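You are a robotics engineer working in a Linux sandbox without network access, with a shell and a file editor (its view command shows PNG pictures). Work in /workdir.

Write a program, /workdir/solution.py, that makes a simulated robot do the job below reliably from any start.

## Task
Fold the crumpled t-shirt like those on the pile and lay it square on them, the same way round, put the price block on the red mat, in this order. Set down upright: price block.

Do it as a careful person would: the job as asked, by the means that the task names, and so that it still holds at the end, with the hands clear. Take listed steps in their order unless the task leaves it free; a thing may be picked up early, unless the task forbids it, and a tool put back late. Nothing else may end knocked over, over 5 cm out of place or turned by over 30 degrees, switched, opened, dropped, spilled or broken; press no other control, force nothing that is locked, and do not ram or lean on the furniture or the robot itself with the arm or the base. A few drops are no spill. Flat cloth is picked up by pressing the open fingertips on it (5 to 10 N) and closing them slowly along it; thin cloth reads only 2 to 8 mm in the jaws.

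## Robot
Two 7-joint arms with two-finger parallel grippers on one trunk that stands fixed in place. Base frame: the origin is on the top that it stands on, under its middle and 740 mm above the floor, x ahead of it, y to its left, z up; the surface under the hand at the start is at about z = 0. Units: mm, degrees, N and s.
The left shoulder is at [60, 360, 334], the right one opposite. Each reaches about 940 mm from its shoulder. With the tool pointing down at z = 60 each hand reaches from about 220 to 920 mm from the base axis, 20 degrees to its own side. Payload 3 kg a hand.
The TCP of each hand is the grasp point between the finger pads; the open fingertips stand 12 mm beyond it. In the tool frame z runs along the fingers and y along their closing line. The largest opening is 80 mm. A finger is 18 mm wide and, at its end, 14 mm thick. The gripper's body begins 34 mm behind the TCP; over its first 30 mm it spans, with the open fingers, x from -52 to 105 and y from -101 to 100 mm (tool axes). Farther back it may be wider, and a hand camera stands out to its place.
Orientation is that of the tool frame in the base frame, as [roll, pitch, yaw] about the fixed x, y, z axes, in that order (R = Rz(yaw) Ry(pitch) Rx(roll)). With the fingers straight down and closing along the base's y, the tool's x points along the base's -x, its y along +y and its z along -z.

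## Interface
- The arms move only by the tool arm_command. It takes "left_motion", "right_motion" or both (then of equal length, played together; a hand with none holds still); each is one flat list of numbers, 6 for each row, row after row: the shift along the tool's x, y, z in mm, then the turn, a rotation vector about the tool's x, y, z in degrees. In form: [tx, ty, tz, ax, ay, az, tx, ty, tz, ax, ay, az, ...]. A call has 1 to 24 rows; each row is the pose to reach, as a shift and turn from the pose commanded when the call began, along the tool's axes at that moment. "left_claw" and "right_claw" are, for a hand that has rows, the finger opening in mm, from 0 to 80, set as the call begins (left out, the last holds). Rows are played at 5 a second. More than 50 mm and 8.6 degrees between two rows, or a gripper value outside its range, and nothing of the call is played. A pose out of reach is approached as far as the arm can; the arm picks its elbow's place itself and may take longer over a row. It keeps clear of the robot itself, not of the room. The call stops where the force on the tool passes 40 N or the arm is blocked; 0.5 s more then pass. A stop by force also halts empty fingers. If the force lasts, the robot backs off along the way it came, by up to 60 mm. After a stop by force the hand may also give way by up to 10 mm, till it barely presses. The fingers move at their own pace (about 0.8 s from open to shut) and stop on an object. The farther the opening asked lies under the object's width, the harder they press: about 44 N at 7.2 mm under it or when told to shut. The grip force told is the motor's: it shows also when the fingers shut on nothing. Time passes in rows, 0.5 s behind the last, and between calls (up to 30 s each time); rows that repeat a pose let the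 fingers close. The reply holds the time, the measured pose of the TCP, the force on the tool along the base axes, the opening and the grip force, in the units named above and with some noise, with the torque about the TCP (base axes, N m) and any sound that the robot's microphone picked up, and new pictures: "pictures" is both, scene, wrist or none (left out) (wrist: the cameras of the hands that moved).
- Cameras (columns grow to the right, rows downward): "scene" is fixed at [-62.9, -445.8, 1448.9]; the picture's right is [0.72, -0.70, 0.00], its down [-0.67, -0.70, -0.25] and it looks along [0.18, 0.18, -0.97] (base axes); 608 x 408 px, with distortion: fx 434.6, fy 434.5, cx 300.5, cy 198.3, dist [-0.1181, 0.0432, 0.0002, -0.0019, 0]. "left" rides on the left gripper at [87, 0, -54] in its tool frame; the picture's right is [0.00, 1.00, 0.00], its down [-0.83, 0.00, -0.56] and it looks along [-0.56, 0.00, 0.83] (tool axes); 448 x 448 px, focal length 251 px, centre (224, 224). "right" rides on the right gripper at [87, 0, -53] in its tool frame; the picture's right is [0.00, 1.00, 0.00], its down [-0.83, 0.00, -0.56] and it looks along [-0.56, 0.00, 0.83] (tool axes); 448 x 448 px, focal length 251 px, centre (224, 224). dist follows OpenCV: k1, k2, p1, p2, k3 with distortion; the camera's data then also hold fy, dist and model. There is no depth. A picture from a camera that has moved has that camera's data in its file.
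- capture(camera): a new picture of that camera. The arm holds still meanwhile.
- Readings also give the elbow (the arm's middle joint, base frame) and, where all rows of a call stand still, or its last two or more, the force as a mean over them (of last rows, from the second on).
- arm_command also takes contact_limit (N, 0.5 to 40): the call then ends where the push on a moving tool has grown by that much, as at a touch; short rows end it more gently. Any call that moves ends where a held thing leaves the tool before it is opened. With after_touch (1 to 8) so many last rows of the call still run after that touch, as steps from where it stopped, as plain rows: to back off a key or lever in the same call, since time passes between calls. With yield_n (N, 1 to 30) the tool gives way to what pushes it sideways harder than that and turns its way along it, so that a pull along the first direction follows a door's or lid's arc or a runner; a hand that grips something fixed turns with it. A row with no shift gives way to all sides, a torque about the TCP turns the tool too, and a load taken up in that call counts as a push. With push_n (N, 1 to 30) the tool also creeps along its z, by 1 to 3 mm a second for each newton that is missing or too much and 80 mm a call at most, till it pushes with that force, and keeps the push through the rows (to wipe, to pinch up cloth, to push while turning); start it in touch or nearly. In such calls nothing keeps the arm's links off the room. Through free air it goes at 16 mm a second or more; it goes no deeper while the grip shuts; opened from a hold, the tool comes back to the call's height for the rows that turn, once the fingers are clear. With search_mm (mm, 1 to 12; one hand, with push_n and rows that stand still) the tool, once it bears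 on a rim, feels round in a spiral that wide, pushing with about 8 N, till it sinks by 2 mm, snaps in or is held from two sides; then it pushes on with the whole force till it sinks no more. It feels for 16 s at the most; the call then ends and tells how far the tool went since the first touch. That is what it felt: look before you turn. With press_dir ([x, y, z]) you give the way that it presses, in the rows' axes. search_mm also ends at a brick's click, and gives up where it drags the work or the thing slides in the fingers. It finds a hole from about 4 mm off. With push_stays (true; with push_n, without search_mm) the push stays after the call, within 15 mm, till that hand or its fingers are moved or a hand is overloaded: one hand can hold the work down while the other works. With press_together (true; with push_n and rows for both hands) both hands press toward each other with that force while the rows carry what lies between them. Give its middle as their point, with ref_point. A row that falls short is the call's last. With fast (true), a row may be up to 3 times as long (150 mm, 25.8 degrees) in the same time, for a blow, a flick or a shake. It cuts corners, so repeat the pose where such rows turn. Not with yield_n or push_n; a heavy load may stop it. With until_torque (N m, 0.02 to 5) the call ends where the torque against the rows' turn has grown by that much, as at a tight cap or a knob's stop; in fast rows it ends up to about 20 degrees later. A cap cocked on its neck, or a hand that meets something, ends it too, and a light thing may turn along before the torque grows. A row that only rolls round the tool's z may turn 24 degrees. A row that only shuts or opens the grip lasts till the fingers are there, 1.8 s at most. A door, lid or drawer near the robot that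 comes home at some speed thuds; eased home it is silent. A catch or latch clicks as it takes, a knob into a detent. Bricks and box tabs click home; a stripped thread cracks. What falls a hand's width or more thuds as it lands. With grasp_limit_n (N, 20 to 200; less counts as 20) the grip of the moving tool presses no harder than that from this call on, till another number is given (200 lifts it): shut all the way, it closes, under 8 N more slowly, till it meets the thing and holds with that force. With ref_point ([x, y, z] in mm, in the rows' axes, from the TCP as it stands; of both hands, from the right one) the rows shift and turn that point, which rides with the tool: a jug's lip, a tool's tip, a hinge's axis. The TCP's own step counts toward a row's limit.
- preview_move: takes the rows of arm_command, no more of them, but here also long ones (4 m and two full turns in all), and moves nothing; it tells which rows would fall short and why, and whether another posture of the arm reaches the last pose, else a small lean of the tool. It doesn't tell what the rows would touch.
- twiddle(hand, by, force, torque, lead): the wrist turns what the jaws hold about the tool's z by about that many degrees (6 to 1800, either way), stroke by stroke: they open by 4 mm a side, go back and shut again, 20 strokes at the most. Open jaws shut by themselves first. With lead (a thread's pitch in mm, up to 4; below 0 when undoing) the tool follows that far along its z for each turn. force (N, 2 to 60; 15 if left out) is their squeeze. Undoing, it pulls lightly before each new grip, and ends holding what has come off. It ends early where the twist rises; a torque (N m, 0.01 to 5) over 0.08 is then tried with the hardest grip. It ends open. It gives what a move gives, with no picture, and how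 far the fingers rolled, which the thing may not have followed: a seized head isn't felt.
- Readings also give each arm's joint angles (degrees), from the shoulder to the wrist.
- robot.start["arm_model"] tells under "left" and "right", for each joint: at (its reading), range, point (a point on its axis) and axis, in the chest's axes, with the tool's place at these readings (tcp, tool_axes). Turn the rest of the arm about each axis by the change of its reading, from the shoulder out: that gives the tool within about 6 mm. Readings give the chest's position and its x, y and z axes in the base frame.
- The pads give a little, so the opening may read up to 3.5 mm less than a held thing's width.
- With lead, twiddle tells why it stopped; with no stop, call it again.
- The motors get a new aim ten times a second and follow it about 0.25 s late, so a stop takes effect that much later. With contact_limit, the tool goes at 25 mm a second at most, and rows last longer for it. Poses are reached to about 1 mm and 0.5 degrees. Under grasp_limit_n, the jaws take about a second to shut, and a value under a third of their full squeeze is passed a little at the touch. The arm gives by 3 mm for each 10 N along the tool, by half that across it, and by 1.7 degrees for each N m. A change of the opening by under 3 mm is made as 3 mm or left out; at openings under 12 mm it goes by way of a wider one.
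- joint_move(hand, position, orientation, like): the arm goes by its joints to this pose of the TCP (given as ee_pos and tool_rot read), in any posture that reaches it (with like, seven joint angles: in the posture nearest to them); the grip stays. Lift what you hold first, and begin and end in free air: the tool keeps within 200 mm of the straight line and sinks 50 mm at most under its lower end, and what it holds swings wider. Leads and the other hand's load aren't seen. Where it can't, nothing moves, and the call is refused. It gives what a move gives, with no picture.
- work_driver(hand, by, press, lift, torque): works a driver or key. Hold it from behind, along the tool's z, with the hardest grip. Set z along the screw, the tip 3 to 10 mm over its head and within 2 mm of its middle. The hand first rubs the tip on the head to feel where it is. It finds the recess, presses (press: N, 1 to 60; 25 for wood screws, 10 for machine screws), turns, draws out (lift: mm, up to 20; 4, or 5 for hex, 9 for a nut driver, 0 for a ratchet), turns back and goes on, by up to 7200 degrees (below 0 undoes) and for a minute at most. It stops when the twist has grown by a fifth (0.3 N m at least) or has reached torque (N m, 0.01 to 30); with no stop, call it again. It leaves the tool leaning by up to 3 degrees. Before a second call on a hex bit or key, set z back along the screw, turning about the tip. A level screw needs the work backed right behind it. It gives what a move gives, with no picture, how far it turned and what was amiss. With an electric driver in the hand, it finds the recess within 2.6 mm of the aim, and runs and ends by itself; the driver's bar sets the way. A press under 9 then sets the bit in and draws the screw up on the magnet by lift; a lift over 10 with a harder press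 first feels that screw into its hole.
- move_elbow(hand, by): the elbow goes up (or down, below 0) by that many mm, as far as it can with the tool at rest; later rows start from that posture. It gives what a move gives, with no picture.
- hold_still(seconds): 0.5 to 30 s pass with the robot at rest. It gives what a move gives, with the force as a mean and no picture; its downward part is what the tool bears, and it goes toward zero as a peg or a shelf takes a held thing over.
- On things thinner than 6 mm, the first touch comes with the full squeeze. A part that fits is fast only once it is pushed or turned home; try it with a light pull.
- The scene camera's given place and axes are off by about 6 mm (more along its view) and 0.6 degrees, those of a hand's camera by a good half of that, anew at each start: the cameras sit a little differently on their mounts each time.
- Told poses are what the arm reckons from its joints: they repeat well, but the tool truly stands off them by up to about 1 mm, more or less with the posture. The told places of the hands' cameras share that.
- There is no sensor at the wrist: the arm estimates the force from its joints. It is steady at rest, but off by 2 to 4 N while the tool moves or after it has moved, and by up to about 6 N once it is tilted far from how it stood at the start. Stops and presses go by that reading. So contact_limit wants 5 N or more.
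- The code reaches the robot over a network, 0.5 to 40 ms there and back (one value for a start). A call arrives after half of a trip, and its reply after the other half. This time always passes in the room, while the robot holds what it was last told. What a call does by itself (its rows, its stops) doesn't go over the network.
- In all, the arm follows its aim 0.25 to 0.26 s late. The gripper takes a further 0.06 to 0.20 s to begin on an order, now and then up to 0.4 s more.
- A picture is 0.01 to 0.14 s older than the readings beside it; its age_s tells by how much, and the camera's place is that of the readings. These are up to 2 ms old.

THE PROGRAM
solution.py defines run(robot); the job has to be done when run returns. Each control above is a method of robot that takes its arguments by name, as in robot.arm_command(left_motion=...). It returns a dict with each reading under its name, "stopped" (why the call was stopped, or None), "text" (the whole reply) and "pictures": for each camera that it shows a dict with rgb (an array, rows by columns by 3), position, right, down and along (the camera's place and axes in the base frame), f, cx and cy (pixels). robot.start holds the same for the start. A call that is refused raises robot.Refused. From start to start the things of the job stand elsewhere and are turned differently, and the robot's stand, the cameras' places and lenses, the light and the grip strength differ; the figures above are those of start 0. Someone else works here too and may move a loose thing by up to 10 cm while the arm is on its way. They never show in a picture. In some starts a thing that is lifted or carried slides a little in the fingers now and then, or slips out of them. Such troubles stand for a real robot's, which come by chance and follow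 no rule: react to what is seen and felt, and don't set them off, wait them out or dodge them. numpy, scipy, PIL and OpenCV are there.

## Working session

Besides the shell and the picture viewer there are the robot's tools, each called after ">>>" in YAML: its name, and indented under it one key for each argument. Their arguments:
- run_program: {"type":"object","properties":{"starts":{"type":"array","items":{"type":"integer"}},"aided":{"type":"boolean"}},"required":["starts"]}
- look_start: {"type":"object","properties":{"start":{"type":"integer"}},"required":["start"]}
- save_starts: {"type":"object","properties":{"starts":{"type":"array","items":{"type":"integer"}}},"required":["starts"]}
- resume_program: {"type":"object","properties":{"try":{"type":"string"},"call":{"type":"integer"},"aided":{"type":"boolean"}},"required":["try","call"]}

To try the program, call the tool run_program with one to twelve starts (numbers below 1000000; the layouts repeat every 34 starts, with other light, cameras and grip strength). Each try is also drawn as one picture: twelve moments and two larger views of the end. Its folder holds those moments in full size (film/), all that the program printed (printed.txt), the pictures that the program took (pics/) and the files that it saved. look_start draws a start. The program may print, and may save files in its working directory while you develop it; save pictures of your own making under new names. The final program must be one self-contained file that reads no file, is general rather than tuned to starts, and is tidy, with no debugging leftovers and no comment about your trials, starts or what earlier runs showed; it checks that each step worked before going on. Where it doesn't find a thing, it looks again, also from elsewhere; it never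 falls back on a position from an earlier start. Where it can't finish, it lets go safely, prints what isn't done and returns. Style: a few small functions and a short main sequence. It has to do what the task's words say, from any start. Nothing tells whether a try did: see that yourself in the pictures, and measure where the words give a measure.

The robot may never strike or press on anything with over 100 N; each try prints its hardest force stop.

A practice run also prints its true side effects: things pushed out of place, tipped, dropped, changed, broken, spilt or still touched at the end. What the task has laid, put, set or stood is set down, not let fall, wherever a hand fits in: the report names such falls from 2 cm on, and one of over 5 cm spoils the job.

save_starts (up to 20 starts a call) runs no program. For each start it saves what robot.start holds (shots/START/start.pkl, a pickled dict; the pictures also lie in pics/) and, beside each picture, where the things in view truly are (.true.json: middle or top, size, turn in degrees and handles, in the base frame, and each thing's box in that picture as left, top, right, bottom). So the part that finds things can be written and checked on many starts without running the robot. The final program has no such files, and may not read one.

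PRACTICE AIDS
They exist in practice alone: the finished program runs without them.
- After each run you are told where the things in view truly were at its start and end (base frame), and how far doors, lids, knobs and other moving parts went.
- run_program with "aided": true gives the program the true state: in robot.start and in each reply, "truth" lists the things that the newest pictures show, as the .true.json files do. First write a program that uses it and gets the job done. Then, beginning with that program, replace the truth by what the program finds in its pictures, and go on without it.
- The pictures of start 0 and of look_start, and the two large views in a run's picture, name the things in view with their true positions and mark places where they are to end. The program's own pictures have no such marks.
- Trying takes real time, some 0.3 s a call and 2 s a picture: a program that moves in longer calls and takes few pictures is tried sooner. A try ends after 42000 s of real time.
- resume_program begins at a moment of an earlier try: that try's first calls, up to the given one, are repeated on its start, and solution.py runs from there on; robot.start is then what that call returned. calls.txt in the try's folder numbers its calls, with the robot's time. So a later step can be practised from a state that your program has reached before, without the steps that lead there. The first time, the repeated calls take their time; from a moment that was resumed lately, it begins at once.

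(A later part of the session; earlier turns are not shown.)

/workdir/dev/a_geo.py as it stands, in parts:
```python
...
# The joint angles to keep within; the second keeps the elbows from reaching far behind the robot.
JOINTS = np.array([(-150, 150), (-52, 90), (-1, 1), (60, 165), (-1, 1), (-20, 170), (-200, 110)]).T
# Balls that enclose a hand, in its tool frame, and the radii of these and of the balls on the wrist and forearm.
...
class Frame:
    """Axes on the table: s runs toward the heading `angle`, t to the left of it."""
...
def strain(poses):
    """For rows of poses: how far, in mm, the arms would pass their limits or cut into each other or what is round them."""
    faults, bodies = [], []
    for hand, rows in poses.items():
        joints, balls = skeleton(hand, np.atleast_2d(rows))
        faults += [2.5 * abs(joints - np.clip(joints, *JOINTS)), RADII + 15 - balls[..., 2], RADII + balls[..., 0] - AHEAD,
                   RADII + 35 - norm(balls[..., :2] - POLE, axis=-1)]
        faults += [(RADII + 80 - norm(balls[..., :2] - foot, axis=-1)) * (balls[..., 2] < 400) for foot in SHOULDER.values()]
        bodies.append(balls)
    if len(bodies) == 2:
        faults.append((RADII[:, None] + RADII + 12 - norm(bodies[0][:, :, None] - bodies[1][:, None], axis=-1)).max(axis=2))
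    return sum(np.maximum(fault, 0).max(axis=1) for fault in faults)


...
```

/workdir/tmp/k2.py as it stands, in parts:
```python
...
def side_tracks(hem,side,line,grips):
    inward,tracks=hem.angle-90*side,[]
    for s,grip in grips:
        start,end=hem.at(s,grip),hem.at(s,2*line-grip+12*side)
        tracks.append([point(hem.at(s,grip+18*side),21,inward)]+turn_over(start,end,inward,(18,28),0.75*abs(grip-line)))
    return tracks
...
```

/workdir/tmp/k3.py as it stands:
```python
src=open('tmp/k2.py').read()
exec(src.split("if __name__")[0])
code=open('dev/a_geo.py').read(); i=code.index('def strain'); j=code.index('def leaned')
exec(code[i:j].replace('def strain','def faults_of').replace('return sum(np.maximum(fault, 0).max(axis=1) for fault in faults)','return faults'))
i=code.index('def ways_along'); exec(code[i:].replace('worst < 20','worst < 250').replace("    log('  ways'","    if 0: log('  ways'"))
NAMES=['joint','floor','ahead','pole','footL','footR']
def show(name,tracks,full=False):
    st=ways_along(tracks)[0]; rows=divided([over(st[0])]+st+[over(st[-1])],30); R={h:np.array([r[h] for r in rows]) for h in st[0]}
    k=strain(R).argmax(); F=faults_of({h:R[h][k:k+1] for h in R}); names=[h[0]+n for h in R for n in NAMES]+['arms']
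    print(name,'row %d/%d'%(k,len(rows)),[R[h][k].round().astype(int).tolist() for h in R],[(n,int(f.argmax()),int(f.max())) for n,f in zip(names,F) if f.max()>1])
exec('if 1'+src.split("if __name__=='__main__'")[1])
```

```bash
cd /workdir && sed -i 's/RADII\[:, None\] + RADII + 12/RADII[:, None] + RADII + 35/; s/(60, 165), (-1, 1), (-20, 170)/(60, 167), (-1, 1), (-20, 170)/' dev/a_geo.py && python3 tmp/k3.py | grep -v -E "only|B side" && cat > tmp/k4.py <<'E'
exec(open('tmp/k3.py').read().split("exec('if 1'")[0])
b=Frame((52,0),0)
for s1,s2,t2 in ((90,340,172),(110,340,172),(130,340,172),(110,370,165),(130,370,165),(150,370,165),(100,310,175)):
    show('%d %d'%(s1,s2),side_tracks(b,1,85,[(s1,136),(s2,t2)]))
E
python3 tmp/k4.py
```

```text
A open row 38/41 [[277, -200, 110, 90, -12, -13], [277, 200, 110, -90, -12, 13]] [('rjoint', 3, 1), ('ljoint', 3, 1)]
A lay row 32/57 [[178, -142, 388, 90, -3, -8], [178, 142, 388, -90, -3, 8]] []
A side1 row 0/20 [[550, -154, 96, 0, -3, 0], [257, -190, 96, -180, 0, 0]] []
A side1 row 8/20 [[519, -102, 58, 180, -8, 2], [296, -113, 89, -180, 8, -5]] [('arms', 8, 2)]
A side-1 row 6/20 [[519, 123, 47, 0, -8, 1], [296, 160, 75, 0, 10, -4]] [('arms', 8, 4)]
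A half row 2/34 [[186, -74, 46, 90, 1, 3], [186, 74, 46, -90, -1, 0]] [('rjoint', 3, 9), ('ljoint', 3, 5)]
B open row 28/42 [[264, 235, 226, -90, -14, 11], [264, -235, 226, 90, -14, -11]] [('ljoint', 3, 2), ('rjoint', 3, 2)]
B lay row 54/59 [[84, 154, 46, -90, -4, 31], [84, -154, 46, 90, -29, -16]] [('ljoint', 3, 1), ('rjoint', 3, 12)]
B half row 26/35 [[226, 70, 56, -90, -4, -4], [226, -70, 56, 90, 0, 1]] []
90 340 row 10/22 [[142, 84, 60, 0, -8, -1], [392, 78, 86, -180, -11, 1]] [('rpole', 7, 9), ('arms', 5, 4)]
110 340 row 17/20 [[192, 54, 78, 180, -1, -8], [392, 10, 78, 0, -28, 5]] [('arms', 2, 4)]
130 340 row 10/21 [[182, 84, 60, 180, 3, -1], [392, 78, 86, -180, -11, 0]] [('rpole', 7, 10), ('arms', 5, 5)]
110 370 row 10/20 [[162, 80, 60, 0, -5, 0], [422, 73, 80, -180, -7, 2]] [('rpole', 7, 3)]
130 370 row 10/21 [[182, 84, 60, 180, 2, 0], [422, 79, 81, -180, -4, 3]] [('rpole', 7, 6), ('arms', 5, 5)]
150 370 row 0/20 [[202, 154, 96, 0, 2, 0], [422, 183, 96, -180, -12, 0]] []
100 310 row 17/21 [[179, 54, 68, 180, -6, -8], [362, 7, 68, 0, -35, 9]] [('arms', 2, 3)]
```

```bash
cd /workdir; ls; wc -l dev/*.py; cat dev/a_geo.py
```

```text
__pycache__
dev
dev_023
dev_029
pics
runs
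shots
solution.py
start0
tmp
  293 dev/a_geo.py
  130 dev/b_see.py
  471 dev/c_steps.py
   40 dev/h_log.py
   38 dev/kin.py
   20 dev/main.py
    1 dev/model.py
   39 dev/r0.py
   17 dev/r1.py
   28 dev/r2.py
   19 dev/r3.py
   11 dev/r4.py
    6 dev/r5.py
   32 dev/r6.py
 1145 total
"""Fold the crumpled t-shirt, lay it on the pile, and put the price block on the red mat.

A hand's pose is (x, y, z, yaw, lean x, lean y): yaw is the heading that its camera looks toward,
the jaws close across it, and the fingers lean from straight down by so many degrees toward x and y.
"""
from contextlib import suppress
from itertools import permutations, product

import cv2
import numpy as np
from numpy.linalg import norm
from scipy import ndimage
from scipy.spatial.transform import Rotation

HANDS = ('left', 'right')
SIDE = {'left': 1, 'right': -1}
SHOULDER = {hand: np.array([60.0, 360.0 * SIDE[hand]]) for hand in HANDS}
POLE = np.zeros(2)      # the camera pole on the robot's trunk
TIP = 12                # mm from the TCP to the fingertips
UPPER, FORE = 326.6, 392.8          # lengths of the upper arm and the forearm
KINKS = (14.6, 12.1)                # how far each of them is cranked, in degrees
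# The joint angles to keep within; the second keeps the elbows from reaching far behind the robot.
JOINTS = np.array([(-150, 150), (-52, 90), (-1, 1), (60, 167), (-1, 1), (-20, 170), (-200, 110)]).T
# Balls that enclose a hand, in its tool frame, and the radii of these and of the balls on the wrist and forearm.
HAND = np.array([(0, -68, -67), (0, 68, -67), (82, 0, -60), (0, 0, -67), (0, 0, -135), (0, 0, -215)])
RADII = np.array([40, 40, 35, 42, 52, 62, 62, 55, 58, 66, 80])
AHEAD = 675             # no part of an arm goes farther ahead than this
PADS = np.array([0, 31.5, 104.9])           # the finger pads' place before a rightly mounted hand camera
FINGER_ROW = 284        # the hand's own fingers fill a wrist picture from this row on
# The feet of the arms and of the pole, as circles.
FEET = [((60, 360), 85), ((60, -360), 85), ((-30, 360), 90), ((-30, -360), 90), ((0, 0), 50)]
# Colours, as lowest hue, highest hue and least saturation.
YELLOW, PRINT, WOOD, RED = (36, 65, 0.42), (150, 215, 0.2), (14, 35, 0.22), (345, 372, 0.4)
BLOCK, MAT = (60, 30, 34), (110, 75, 3)     # length, width and height


class Failed(Exception):
    """A step did not work."""


# ---------------------------------------------------------------- geometry

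def way(angle):
    return np.array([np.cos(np.radians(angle)), np.sin(np.radians(angle))])


def heading(vector):
    return np.degrees(np.arctan2(vector[1], vector[0]))


def wrap(angle):
    return (angle + 180) % 360 - 180


class Frame:
    """Axes on the table: s runs toward the heading `angle`, t to the left of it."""

    def __init__(self, origin, angle):
        self.origin, self.angle = np.array(origin, float), angle
        self.axes = np.array([way(angle), way(angle + 90)])

    def at(self, s, t=0.0):
        return self.origin + np.array([s, t]) @ self.axes

    def of(self, points):
        return (points - self.origin) @ self.axes.T


def rotation(pose):
    upright = Rotation.from_euler('xz', pose[..., [3, 3]] * [0, 1] + 180, degrees=True)
    return Rotation.from_rotvec(pose[..., [5, 4, 4]] * [1, -1, 0], degrees=True) * upright


def raised(pose, by):
    return pose + [0, 0, by, 0, 0, 0]


def wrist_turn(hand, xy, yaw):
    """The yaw equal to `yaw` that lies nearest the middle of the wrist's range at xy."""
    middle = heading(xy - SHOULDER[hand]) - 45 * SIDE[hand]
    return middle + wrap(yaw - middle)


def ring(point, centre, least, most=np.inf):
    """The nearest place to `point` that is between least and most from `centre`."""
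    distance = norm(point - centre) + 1e-9
    return centre + (point - centre) * np.clip(distance, least, most) / distance


def skeleton(hand, poses):
    """For each pose, roughly: the joint angles with the elbow straight up, and the middles of the arm's balls."""
    tool, shoulder = rotation(poses).as_matrix(), np.r_[SHOULDER[hand], 334]
    balls = poses[:, None, :3] + HAND @ tool.transpose(0, 2, 1)
    top = poses[:, :3] - 207 * tool[:, :, 2] - shoulder
    turn = heading(top.T)
    pitch = heading([-tool[:, 2, 2], (tool[:, :2, 2].T * way(turn)).sum(axis=0)])
    wrist = np.array([norm(top[:, :2], axis=1), top[:, 2]]) - 88 * way(pitch)
    reach = np.clip(norm(wrist, axis=0), 100, 719)
    lift = heading(wrist) + np.degrees(np.arccos((UPPER ** 2 + reach ** 2 - FORE ** 2) / (2 * UPPER * reach)))
    bend = np.degrees(np.arccos((reach ** 2 - UPPER ** 2 - FORE ** 2) / (2 * UPPER * FORE))) + sum(KINKS)
    tilt, elbow = 90 - KINKS[0] - lift, UPPER * way(lift)
    arm = []
    for part, inward in ((0, 0), (0.05, 70), (0.3, 35), (0.6, 0), (1, 0)):
        out, up = wrist + part * (elbow - wrist)
        arm.append(shoulder + np.r_[out * way(turn) + inward * way(turn - 90 * SIDE[hand]), [up]].T)
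    joints = [-SIDE[hand] * turn, tilt, 0 * turn, bend, 0 * turn, 180 - pitch - tilt - bend, SIDE[hand] * (poses[:, 3] - turn)]
    return np.transpose(joints), np.hstack([balls, np.stack(arm, axis=1)])


def strain(poses):
    """For rows of poses: how far, in mm, the arms would pass their limits or cut into each other or what is round them."""
    faults, bodies = [], []
    for hand, rows in poses.items():
        joints, balls = skeleton(hand, np.atleast_2d(rows))
        faults += [2.5 * abs(joints - np.clip(joints, *JOINTS)), RADII + 15 - balls[..., 2], RADII + balls[..., 0] - AHEAD,
                   RADII + 35 - norm(balls[..., :2] - POLE, axis=-1)]
        faults += [(RADII + 80 - norm(balls[..., :2] - foot, axis=-1)) * (balls[..., 2] < 400) for foot in SHOULDER.values()]
        bodies.append(balls)
    if len(bodies) == 2:
        faults.append((RADII[:, None] + RADII + 35 - norm(bodies[0][:, :, None] - bodies[1][:, None], axis=-1)).max(axis=2))
    return sum(np.maximum(fault, 0).max(axis=1) for fault in faults)


def leaned(poses, level=False):
    """Lean the hands as little as is needed to free them of strain.

    With `level` no lean along a closing line is added, so that both fingertips still reach the table.
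    """
    best = dict(poses)
    for step, hand in product((12, 8, 8, 5, 5, 3, 3, 2, 1) if strain(poses)[0] else (), poses):
        ways = poses[hand][3] + np.arange(0, 360, 180 if level else 45)
        tries = best[hand] + np.pad(step * way(ways).T, ((1, 0), (4, 0)))
        lean = norm(tries[:, 4:] - poses[hand][4:], axis=1)
        best[hand] = tries[np.argmin(strain({**best, hand: tries}) + 0.012 * lean ** 2 + 1000 * (lean > 42))]
    return best


def divided(stations, step):
    """Rows through the stations (each a pose for every hand), at most `step` mm and 8 degrees apart."""
    rows = []
    for a, b in zip(stations, stations[1:]):
        count = max(max(norm(b[h][:3] - a[h][:3]) / step, norm(b[h][3:] - a[h][3:]) / 7.5, 1) for h in b)
        count = int(np.ceil(count))
        rows += [{h: a[h] + (b[h] - a[h]) * i / count for h in b} for i in range(1, count + 1)]
    return rows


def swing(hand, start, goal):
    """Poses on the way that a hand takes round its shoulder when the arm goes by its joints."""
    ends = [pose[:2] - SHOULDER[hand] for pose in (start, goal)]
    poses = np.linspace(start, goal, 16)
    poses[:, :2] = SHOULDER[hand] + (np.linspace(*map(norm, ends), 16) * way(np.linspace(*map(heading, ends), 16))).T
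    return poses


def rest(hand):
    return np.array([330, 640 * SIDE[hand], 480, -90 * SIDE[hand], 0, 15 * SIDE[hand]], float)


def over(station, by=100):
    """The station raised, and drawn away from the pole."""
    return leaned({hand: np.r_[ring(pose[:2], POLE, 230), raised(pose, by)[2:]] for hand, pose in station.items()})


# ---------------------------------------------------------------- the arms

class Arms:
    def __init__(self, robot):
        self.robot, self.reading = robot, robot.start
        self.mounts = {hand: mount_error(robot.start['pictures'][hand]) for hand in HANDS}

    def shots(self, hands=HANDS):
        """A picture from each of the hands, with its camera's place put right."""
        pictures = [self.robot.capture(camera=hand)['pictures'][hand] for hand in hands]
        return [{**p, 'position': p['position'] + self.mounts[hand] @ np.array([p['right'], p['down'], p['along']])}
                for hand, p in zip(hands, pictures)]

    def pose(self, hand):
        turn = Rotation.from_euler('xyz', self.reading[hand + '_tool_rot'], degrees=True)
        fingers = turn.apply([0, 0, 1])
        lean = way(heading(fingers)) * np.degrees(np.arccos(np.clip(-fingers[2], -1, 1)))
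        upright = Rotation.from_rotvec([-lean[1], lean[0], 0], degrees=True) * turn
        place = np.array(self.reading[hand + '_ee_pos'], float)
        return np.r_[place, wrist_turn(hand, place[:2], heading(upright.apply([-1, 0, 0]))), lean]

    def poses(self, hands=HANDS):
        return {hand: self.pose(hand) for hand in hands}

    def opening(self, hand):
        return self.reading[hand + '_opening']

    def motions(self, rows):
        """The rows as arm_command takes them: shifts and turns along the tools' present axes."""
        result = {}
        for hand, now in self.poses(rows[0]).items():
            back = rotation(now).inv()
            shifts = back.apply([row[hand][:3] - now[:3] for row in rows])
            turns = np.array([(back * rotation(row[hand])).as_rotvec(degrees=True) for row in rows])
            for last, turn in zip(turns, turns[1:]):
                if norm(turn - last) > 180:
                    turn -= 360 * turn / norm(turn)
            result[hand + '_motion'] = np.hstack([shifts, turns]).ravel().tolist()
        return result

    def can(self, stations):
        some = [stations[i] for i in np.unique(np.linspace(0, len(stations) - 1, 24).round().astype(int))]
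        return 'short' not in self.robot.preview_move(**self.motions(some))['text']

    def play(self, rows, claw=None, **options):
        """Play the rows; tell whether the hands got to the last one."""
        claws = {} if claw is None else {
            hand + '_claw': float(min(width, 80)) for hand, width in zip(rows[0], np.broadcast_to(claw, len(rows[0])))}
        for first in range(0, len(rows), 24):
            part = rows[first:first + 24]
            self.reading = self.robot.arm_command(**self.motions(part), **claws, **options)
            if self.reading['stopped'] or any(norm(self.pose(h)[:3] - p[:3]) > 12 for h, p in part[-1].items()):
                return False
        return True

    def move(self, stations, step=45, **options):
        if not self.play(divided([self.poses(stations[0])] + stations, step), **options):
            raise Failed('an arm did not get there: %s' % (self.reading['stopped'] or 'out of reach'))

    def travel(self, goal):
        """Take the hands to the goal one at a time, by their joints. One that has no goal, or is in the way, goes to rest."""
        goal = {hand: goal.get(hand, rest(hand)) for hand in HANDS}
        orders = [[(a, first), (b, second), (b, goal[b]), (a, goal[a])] for a, b in permutations(HANDS)
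                  for first, second in ((goal[a], goal[b]), (rest(a), goal[b]), (rest(a), rest(b)))]
        for order in sorted(orders, key=self.crowding):
            with suppress(self.robot.Refused):
                if all(self.reach(hand, pose) for hand, pose in order):
                    return
        raise Failed('there is no free way for the arms')

    def crowding(self, order):
        now, total = self.poses(), 0
        for hand, pose in order:
            if abs(pose - now[hand]).max() > 3:
                total += 5 + strain({**now, hand: swing(hand, now[hand], pose)}).max()
            now[hand] = pose
        return total

    def reach(self, hand, pose):
        if abs(pose - self.pose(hand)).max() > 3:
            self.reading = self.robot.joint_move(
                hand=hand, position=pose[:3].tolist(), orientation=rotation(pose).as_euler('xyz', degrees=True).tolist(),
                like=skeleton(hand, pose[None])[0][0].tolist())
        return abs(pose - self.pose(hand)).max() < 8

    def jaws(self, hands, width, **options):
        self.play([self.poses(hands)], claw=width, **options)

    def let_go(self):
        """Lower what a hand still holds until it touches, open the jaws and lift the hands."""
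        holding = [hand for hand in HANDS if self.opening(hand) > 1.2 and self.reading[hand + '_gripper_force'] > 10]
        for z, options in ((140, {}), (20, {'contact_limit': 8})) if holding else ():
            now = self.poses(holding)
            low = leaned({hand: np.r_[pose[:2], min(pose[2], z), pose[3:]] for hand, pose in now.items()})
            self.play(divided([now, low], 30), **options)
        self.jaws(HANDS, 80)
        now = {hand: pose for hand, pose in self.poses().items() if pose[2] < 200}
        if now:
            self.play(divided([now, over(now)], 35))

    def start_on(self, ways):
        """Hover over the start of the first of the ways that the arms can follow, and return its stations."""
        for stations in ways[:4]:
            with suppress(Failed):
                self.travel(over(stations[0]))
                if self.can(stations + [over(stations[-1])]):
                    return stations
        raise Failed('the arms cannot reach there')


def ways_along(tracks):
    """The ways to share out tracks among the hands, the easiest first; each is a list of stations.

    A track is a list of (x, y, z, closing direction, lean toward it); the hand pinches at its first point.
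    """
    options = []
    for hands, flips in product(permutations(HANDS, len(tracks)), product((90, -90), repeat=len(tracks))):
        yaws = [wrist_turn(h, t[0][:2], t[0][3] + flip) - t[0][3] for h, t, flip in zip(hands, tracks, flips)]
        stations = [leaned({h: np.r_[p[:3], p[3] + yaw, p[4] * way(p[3])] for h, p, yaw in zip(hands, points, yaws)}, not i)
                    for i, points in enumerate(zip(*tracks))]
        rows = divided([over(stations[0])] + stations + [over(stations[-1])], 30)
        rows = {hand: np.array([row[hand] for row in rows]) for hand in hands}
        worst = strain(rows).max()
        effort = worst + sum(norm(stations[0][h][4:]) + norm(rows[h][:, 4:], axis=1).max()
                             + 0.04 * norm(rows[h][0, :2] - SHOULDER[h]) for h in hands) / 2
        options.append((effort, worst, stations, (hands[0][0], flips)))
    options.sort(key=lambda option: option[0])
    log('  ways', [(o[3], round(o[0]), round(o[1])) for o in options[:3]])
    return [stations for effort, worst, stations, _ in options if worst < 20]
```

```bash
cd /workdir; cat dev/b_see.py; cat dev/main.py; cat dev/h_log.py; cat dev/mk.sh
```

```text
# ---------------------------------------------------------------- seeing

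def balanced(picture):
    """The picture's colours as floats, with the grey of the table made neutral."""
    rgb = picture['rgb'].astype(np.float32) + 1
    grey = rgb[:FINGER_ROW][(rgb.min(2) > 0.75 * rgb.max(2))[:FINGER_ROW]]
    white = np.median(grey, axis=0) if len(grey) > 2000 else np.ones(3, np.float32)
    return rgb * (white.mean() / white / 256)


def project(picture, points):
    offset = points - np.array(picture['position'])
    depth = np.maximum(offset @ np.array(picture['along']), 1e-3)
    return [(picture['f'] * (offset @ np.array(picture[axis])) / depth + picture[centre]).astype(np.float32)
            for axis, centre in (('right', 'cx'), ('down', 'cy'))]


def mount_error(picture):
    """How far a hand's camera sits from its told place, along its own axes, going by the pads of the open jaws."""
    light = np.log(5 + cv2.GaussianBlur(picture['rgb'].astype(np.float32).mean(axis=2), None, 0.8))
    pads = []
    for half in (light, light[:, ::-1]):
        tip, face = np.clip(-np.gradient(half, axis=0), -0.2, 0.2), np.clip(np.gradient(half, axis=1), -0.2, 0.2)
        fit = sum(tip[282:322, 105 - k:150 - k] + face[283 + k:323 + k, 105:150] for k in range(10, 27))
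        pads.append(np.add(np.unravel_index(cv2.GaussianBlur(fit, None, 1).argmax(), fit.shape), (282, 105)) - 223.5)
    (row_a, column_a), (row_b, column_b) = pads
    seen = np.array([column_a - column_b, row_a + row_b, 2 * picture['f']]) * 40 / -(column_a + column_b)
    return (PADS - seen) * (norm(PADS - seen) < 12)


class Plan:
    """Wrist pictures laid flat on a grid round `centre`, each cell from the camera that sees it most steeply."""

    def __init__(self, pictures, centre, half, cell=2.0, z=3.0):
        self.cell, self.pictures = cell, pictures
        axes = [np.arange(-extent, extent, cell) for extent in np.broadcast_to(half, 2)]
        self.xy = np.stack(np.meshgrid(*axes, indexing='ij'), axis=-1) + centre
        self.rgb, least = np.zeros(self.xy.shape[:2] + (3,), np.float32), np.full(self.xy.shape[:2], np.inf)
        for picture in pictures:
            rgb, seen = self.laid(picture, balanced(picture), z)
            slant = norm(self.xy - picture['position'][:2], axis=2) / picture['position'][2]
            better = seen & (slant < least)
            self.rgb[better], least[better] = rgb[better], slant[better]
        self.seen = np.isfinite(least)
        self.hue, self.saturation, self.value = cv2.split(cv2.cvtColor(self.rgb, cv2.COLOR_RGB2HSV))

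    def laid(self, picture, image, z):
        u, v = project(picture, np.dstack([self.xy, np.broadcast_to(z, self.xy.shape[:2])]))
        return cv2.remap(image, u, v, cv2.INTER_LINEAR), (u > 0) & (u < image.shape[1] - 1) & (v > 0) & (v < FINGER_ROW)

    def colour(self, low, high, saturation):
        return ((self.hue - low) % 360 < high - low) & (self.saturation > saturation) & (self.value > 0.05)

    def printed(self):
        return self.colour(*PRINT)

    def cloth(self):
        yellow = self.colour(*YELLOW)
        near = ndimage.distance_transform_edt(~yellow) * self.cell < 25
        return ndimage.binary_fill_holes(ndimage.binary_closing(yellow | (self.printed() & near)))

    def blobs(self, mask, least):
        """The mask's connected parts of at least `least` square mm, largest first."""
        labels, count = ndimage.label(ndimage.binary_opening(mask))
        parts = sorted((labels == k for k in range(1, count + 1)), key=np.sum, reverse=True)
        return [part for part in parts if part.sum() * self.cell ** 2 >= least]

    def nearest(self, mask, place, least):
        """The part of the mask, of at least `least` square mm, whose middle is nearest to `place`."""
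        parts = self.blobs(mask, least)
        if not parts:
            raise Failed('it is not where it was seen before')
        return min(parts, key=lambda part: norm(self.xy[part].mean(axis=0) - place))

    def heights(self, top=90):
        """The height of every cell, from the parallax between the first two pictures."""
        greys = [np.log(balanced(picture)[:, :, :2].mean(axis=2)) for picture in self.pictures[:2]]
        fine = [np.tanh(12 * (cv2.GaussianBlur(g, None, 0.7) - cv2.GaussianBlur(g, None, 3))) for g in greys]
        levels, window, scores = np.arange(-6.0, top, 1.5), 5 / self.cell, []
        for z in levels:
            a, b = (self.laid(picture, image, z)[0] for picture, image in zip(self.pictures, fine))
            ab, aa, bb = (cv2.GaussianBlur(term, None, window) for term in (a * b, a * a, b * b))
            scores.append(ab / np.sqrt(aa * bb + 1e-6))
        return ndimage.median_filter(levels[np.argmax(scores, axis=0)], 3)

    def lobes(self, mask):
        """The parts that stick out of the mask's rounded bulk."""
        core = ndimage.distance_transform_edt(mask) * self.cell >= 50
        beyond = ndimage.distance_transform_edt(~core) * self.cell - 50
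        return [(part, self.xy[part & (beyond > beyond[part].max() / 2)].mean(axis=0))
                for part in self.blobs(mask & (beyond > 4), 300)]


def front_edge(pictures):
    """How far ahead the table ends: where the colour changes most along a line across it."""
    plan = Plan(pictures, (530, 0), (210, 200), z=0)
    steps = norm(np.median(np.diff(np.log(cv2.GaussianBlur(plan.rgb, None, 1) + 0.02), axis=0), axis=1), axis=1)
    log('front', [(plan.xy[i, 0, 0] + 1, round(float(steps[i]), 3)) for i in np.argsort(-steps) if steps[i] == steps[max(0, i - 6):i + 7].max()][:3])
    return plan.xy[steps.argmax(), 0, 0] + 1


def box(points):
    """The smallest rectangle round the points: a frame at its middle along its longer side, its length and width."""
    centre, size, angle = cv2.minAreaRect(points.astype(np.float32))
    return Frame(centre, angle + 90 * (size[1] > size[0])), max(size), min(size)


def hem_frame(points, angle, depth, cell=2.0):
    """A frame in the middle of the cloth's square end, facing about `angle`; its width, and how square it is."""
    best = None
    for turn in np.arange(-40, 40.5, 0.5):
        frame = Frame((0, 0), angle + turn)
        st = frame.of(points)
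        start = np.partition(st[:, 0], 20)[20]
        across = st[st[:, 0] < start + depth, 1]
        low, high = np.percentile(across, [0.3, 99.7])
        fill = len(across) * cell ** 2 / (depth * (high - low + 2 * cell))
        if best is None or fill > best[2]:
            best = Frame(frame.at(start, (low + high) / 2), frame.angle), high - low + 2 * cell, fill
    return best


def edge(st, along, at, sign, band=10):
    """How far the points st reach toward `sign` across the axis `along`, at the place `at` on that axis."""
    near = st[abs(st[:, along] - at) < band, 1 - along]
    if not len(near):
        raise Failed('the shirt does not lie as expected')
    return sign * (np.percentile(sign * near, 99.5) + 1)


def run(robot):
    robot = Spy(robot)
    arms = Arms(robot)
    to_do = ['fold the shirt', 'lay it square on the pile', 'put the price block on the red mat']
    try:
        site = Site(arms)
        place = fold_shirt(arms, site, spread_shirt(arms, site))
        del to_do[0]
        stack(arms, site, place)
        check_stack(arms, site)
        del to_do[0]
        retried(arms, move_block, site)
        print('Done.')
    except (Failed, robot.Refused) as failure:
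        print('Stopped, because %s. Not done: %s.' % (failure, '; '.join(to_do)))
        arms.let_go()
    with suppress(Failed, robot.Refused):
        arms.travel({})


# ---------------------------------------------------------------- harness
import time, pickle, json
LOG = open('log.txt', 'w')
def log(*a): print(*a, file=LOG, flush=True)
MOUNTS = {h: [0, 0, 0] for h in HANDS}
class Spy:
    def __init__(s, robot):
        s.r = robot; s.start = robot.start; s.Refused = robot.Refused; s.t0 = time.time(); s.n = 0; s.truth = {}
        s.note(robot.start)
        if 'left_ee_pos' not in s.start: s.start = s.hold_still(seconds=0.5)
        if s.start['time_s'] > 1:
            s.start = dict(s.start, pictures={h: h for h in HANDS}); globals()['mount_error'] = lambda h: np.array(MOUNTS[h], float)
    def note(s, rep):
        for t in rep.get('truth') or []:
            s.truth[t['name'] + (str(int(t['centre'][2] > 20)) if 'folded' in t['name'] else '')] = t
    def __getattr__(s, name):
        def call(**kw):
            try: rep = getattr(s.r, name)(**kw)
            except s.Refused as e: s.n += 1; log(s.n, name, 'REFUSED', kw.get('hand'), np.round(kw.get('position', 0)), np.round(kw.get('like', 0)), str(e)[:60]); raise
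            s.n += 1; s.note(rep)
            if name == 'preview_move':
                if 'short' in rep['text']: log(s.n, 'preview', rep['text'][:200].replace('\n', ' | '))
            elif name == 'capture':
                t = [t for t in rep.get('truth') or [] if t['name'] == 'yellow t-shirt']
                log(s.n, 'shot', kw['camera'], [(np.array(k['own_corners']).astype(int).tolist(), k['neck'], k['lies_open'], k['top_z']) for k in t])
            else:
                rows = max([len(v) // 6 for k, v in kw.items() if 'motion' in k] + [0])
                log(s.n, name[:3], rows, ','.join(k for k in kw if 'motion' not in k and 'claw' not in k) if name != 'joint_move' else kw['hand'][0], 't=%.1f' % rep['time_s'], 'real=%.0f' % (time.time() - s.t0), (rep.get('stopped') or '').replace('stopped in', 'STOP').replace('the force on the tool', 'force')[:75],
                    *['%s(%d %d %d) F%d o%s j%d,%d,%d,%d' % (h[0], *np.round(rep[h + '_ee_pos']), round(rep[h + '_contact_force'][2]), rep[h + '_opening'], *rep[h + '_joint angles'][1:5]) for h in HANDS])
                extra = [l for l in rep['text'].split('\n') if not l.startswith(('left_', 'right_', 'chest', 'time_s', 'stopped', 'left joints', 'right joints', 'stops so far'))]
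                if extra and name != 'move_elbow': log('    ', str(extra)[:300])
            return rep
        return call
def true_sleeves(t):
    z = lambda p: complex(p[0], p[1])
    a, b = z(t['own_corners'][2]), z(t['own_corners'][3]); A, B = complex(137, -206), complex(145, -22)
    return [np.array([w.real, w.imag]) for w in (a + (w - A) * (b - a) / (B - A) for w in (complex(120, -8), complex(128, -212)))]
def show(f): return '%s %.1f' % (f.origin.round(), f.angle) + (' %.0fx%.0f top %.0f' % (f.length, f.width, f.top) if hasattr(f, 'top') else '')
#!/bin/sh
# mk.sh runfile : builds solution.py for practice
cd /workdir; cat dev/a_geo.py dev/b_see.py dev/c_steps.py dev/h_log.py "$@" > solution.py; python3 -m py_compile solution.py
```

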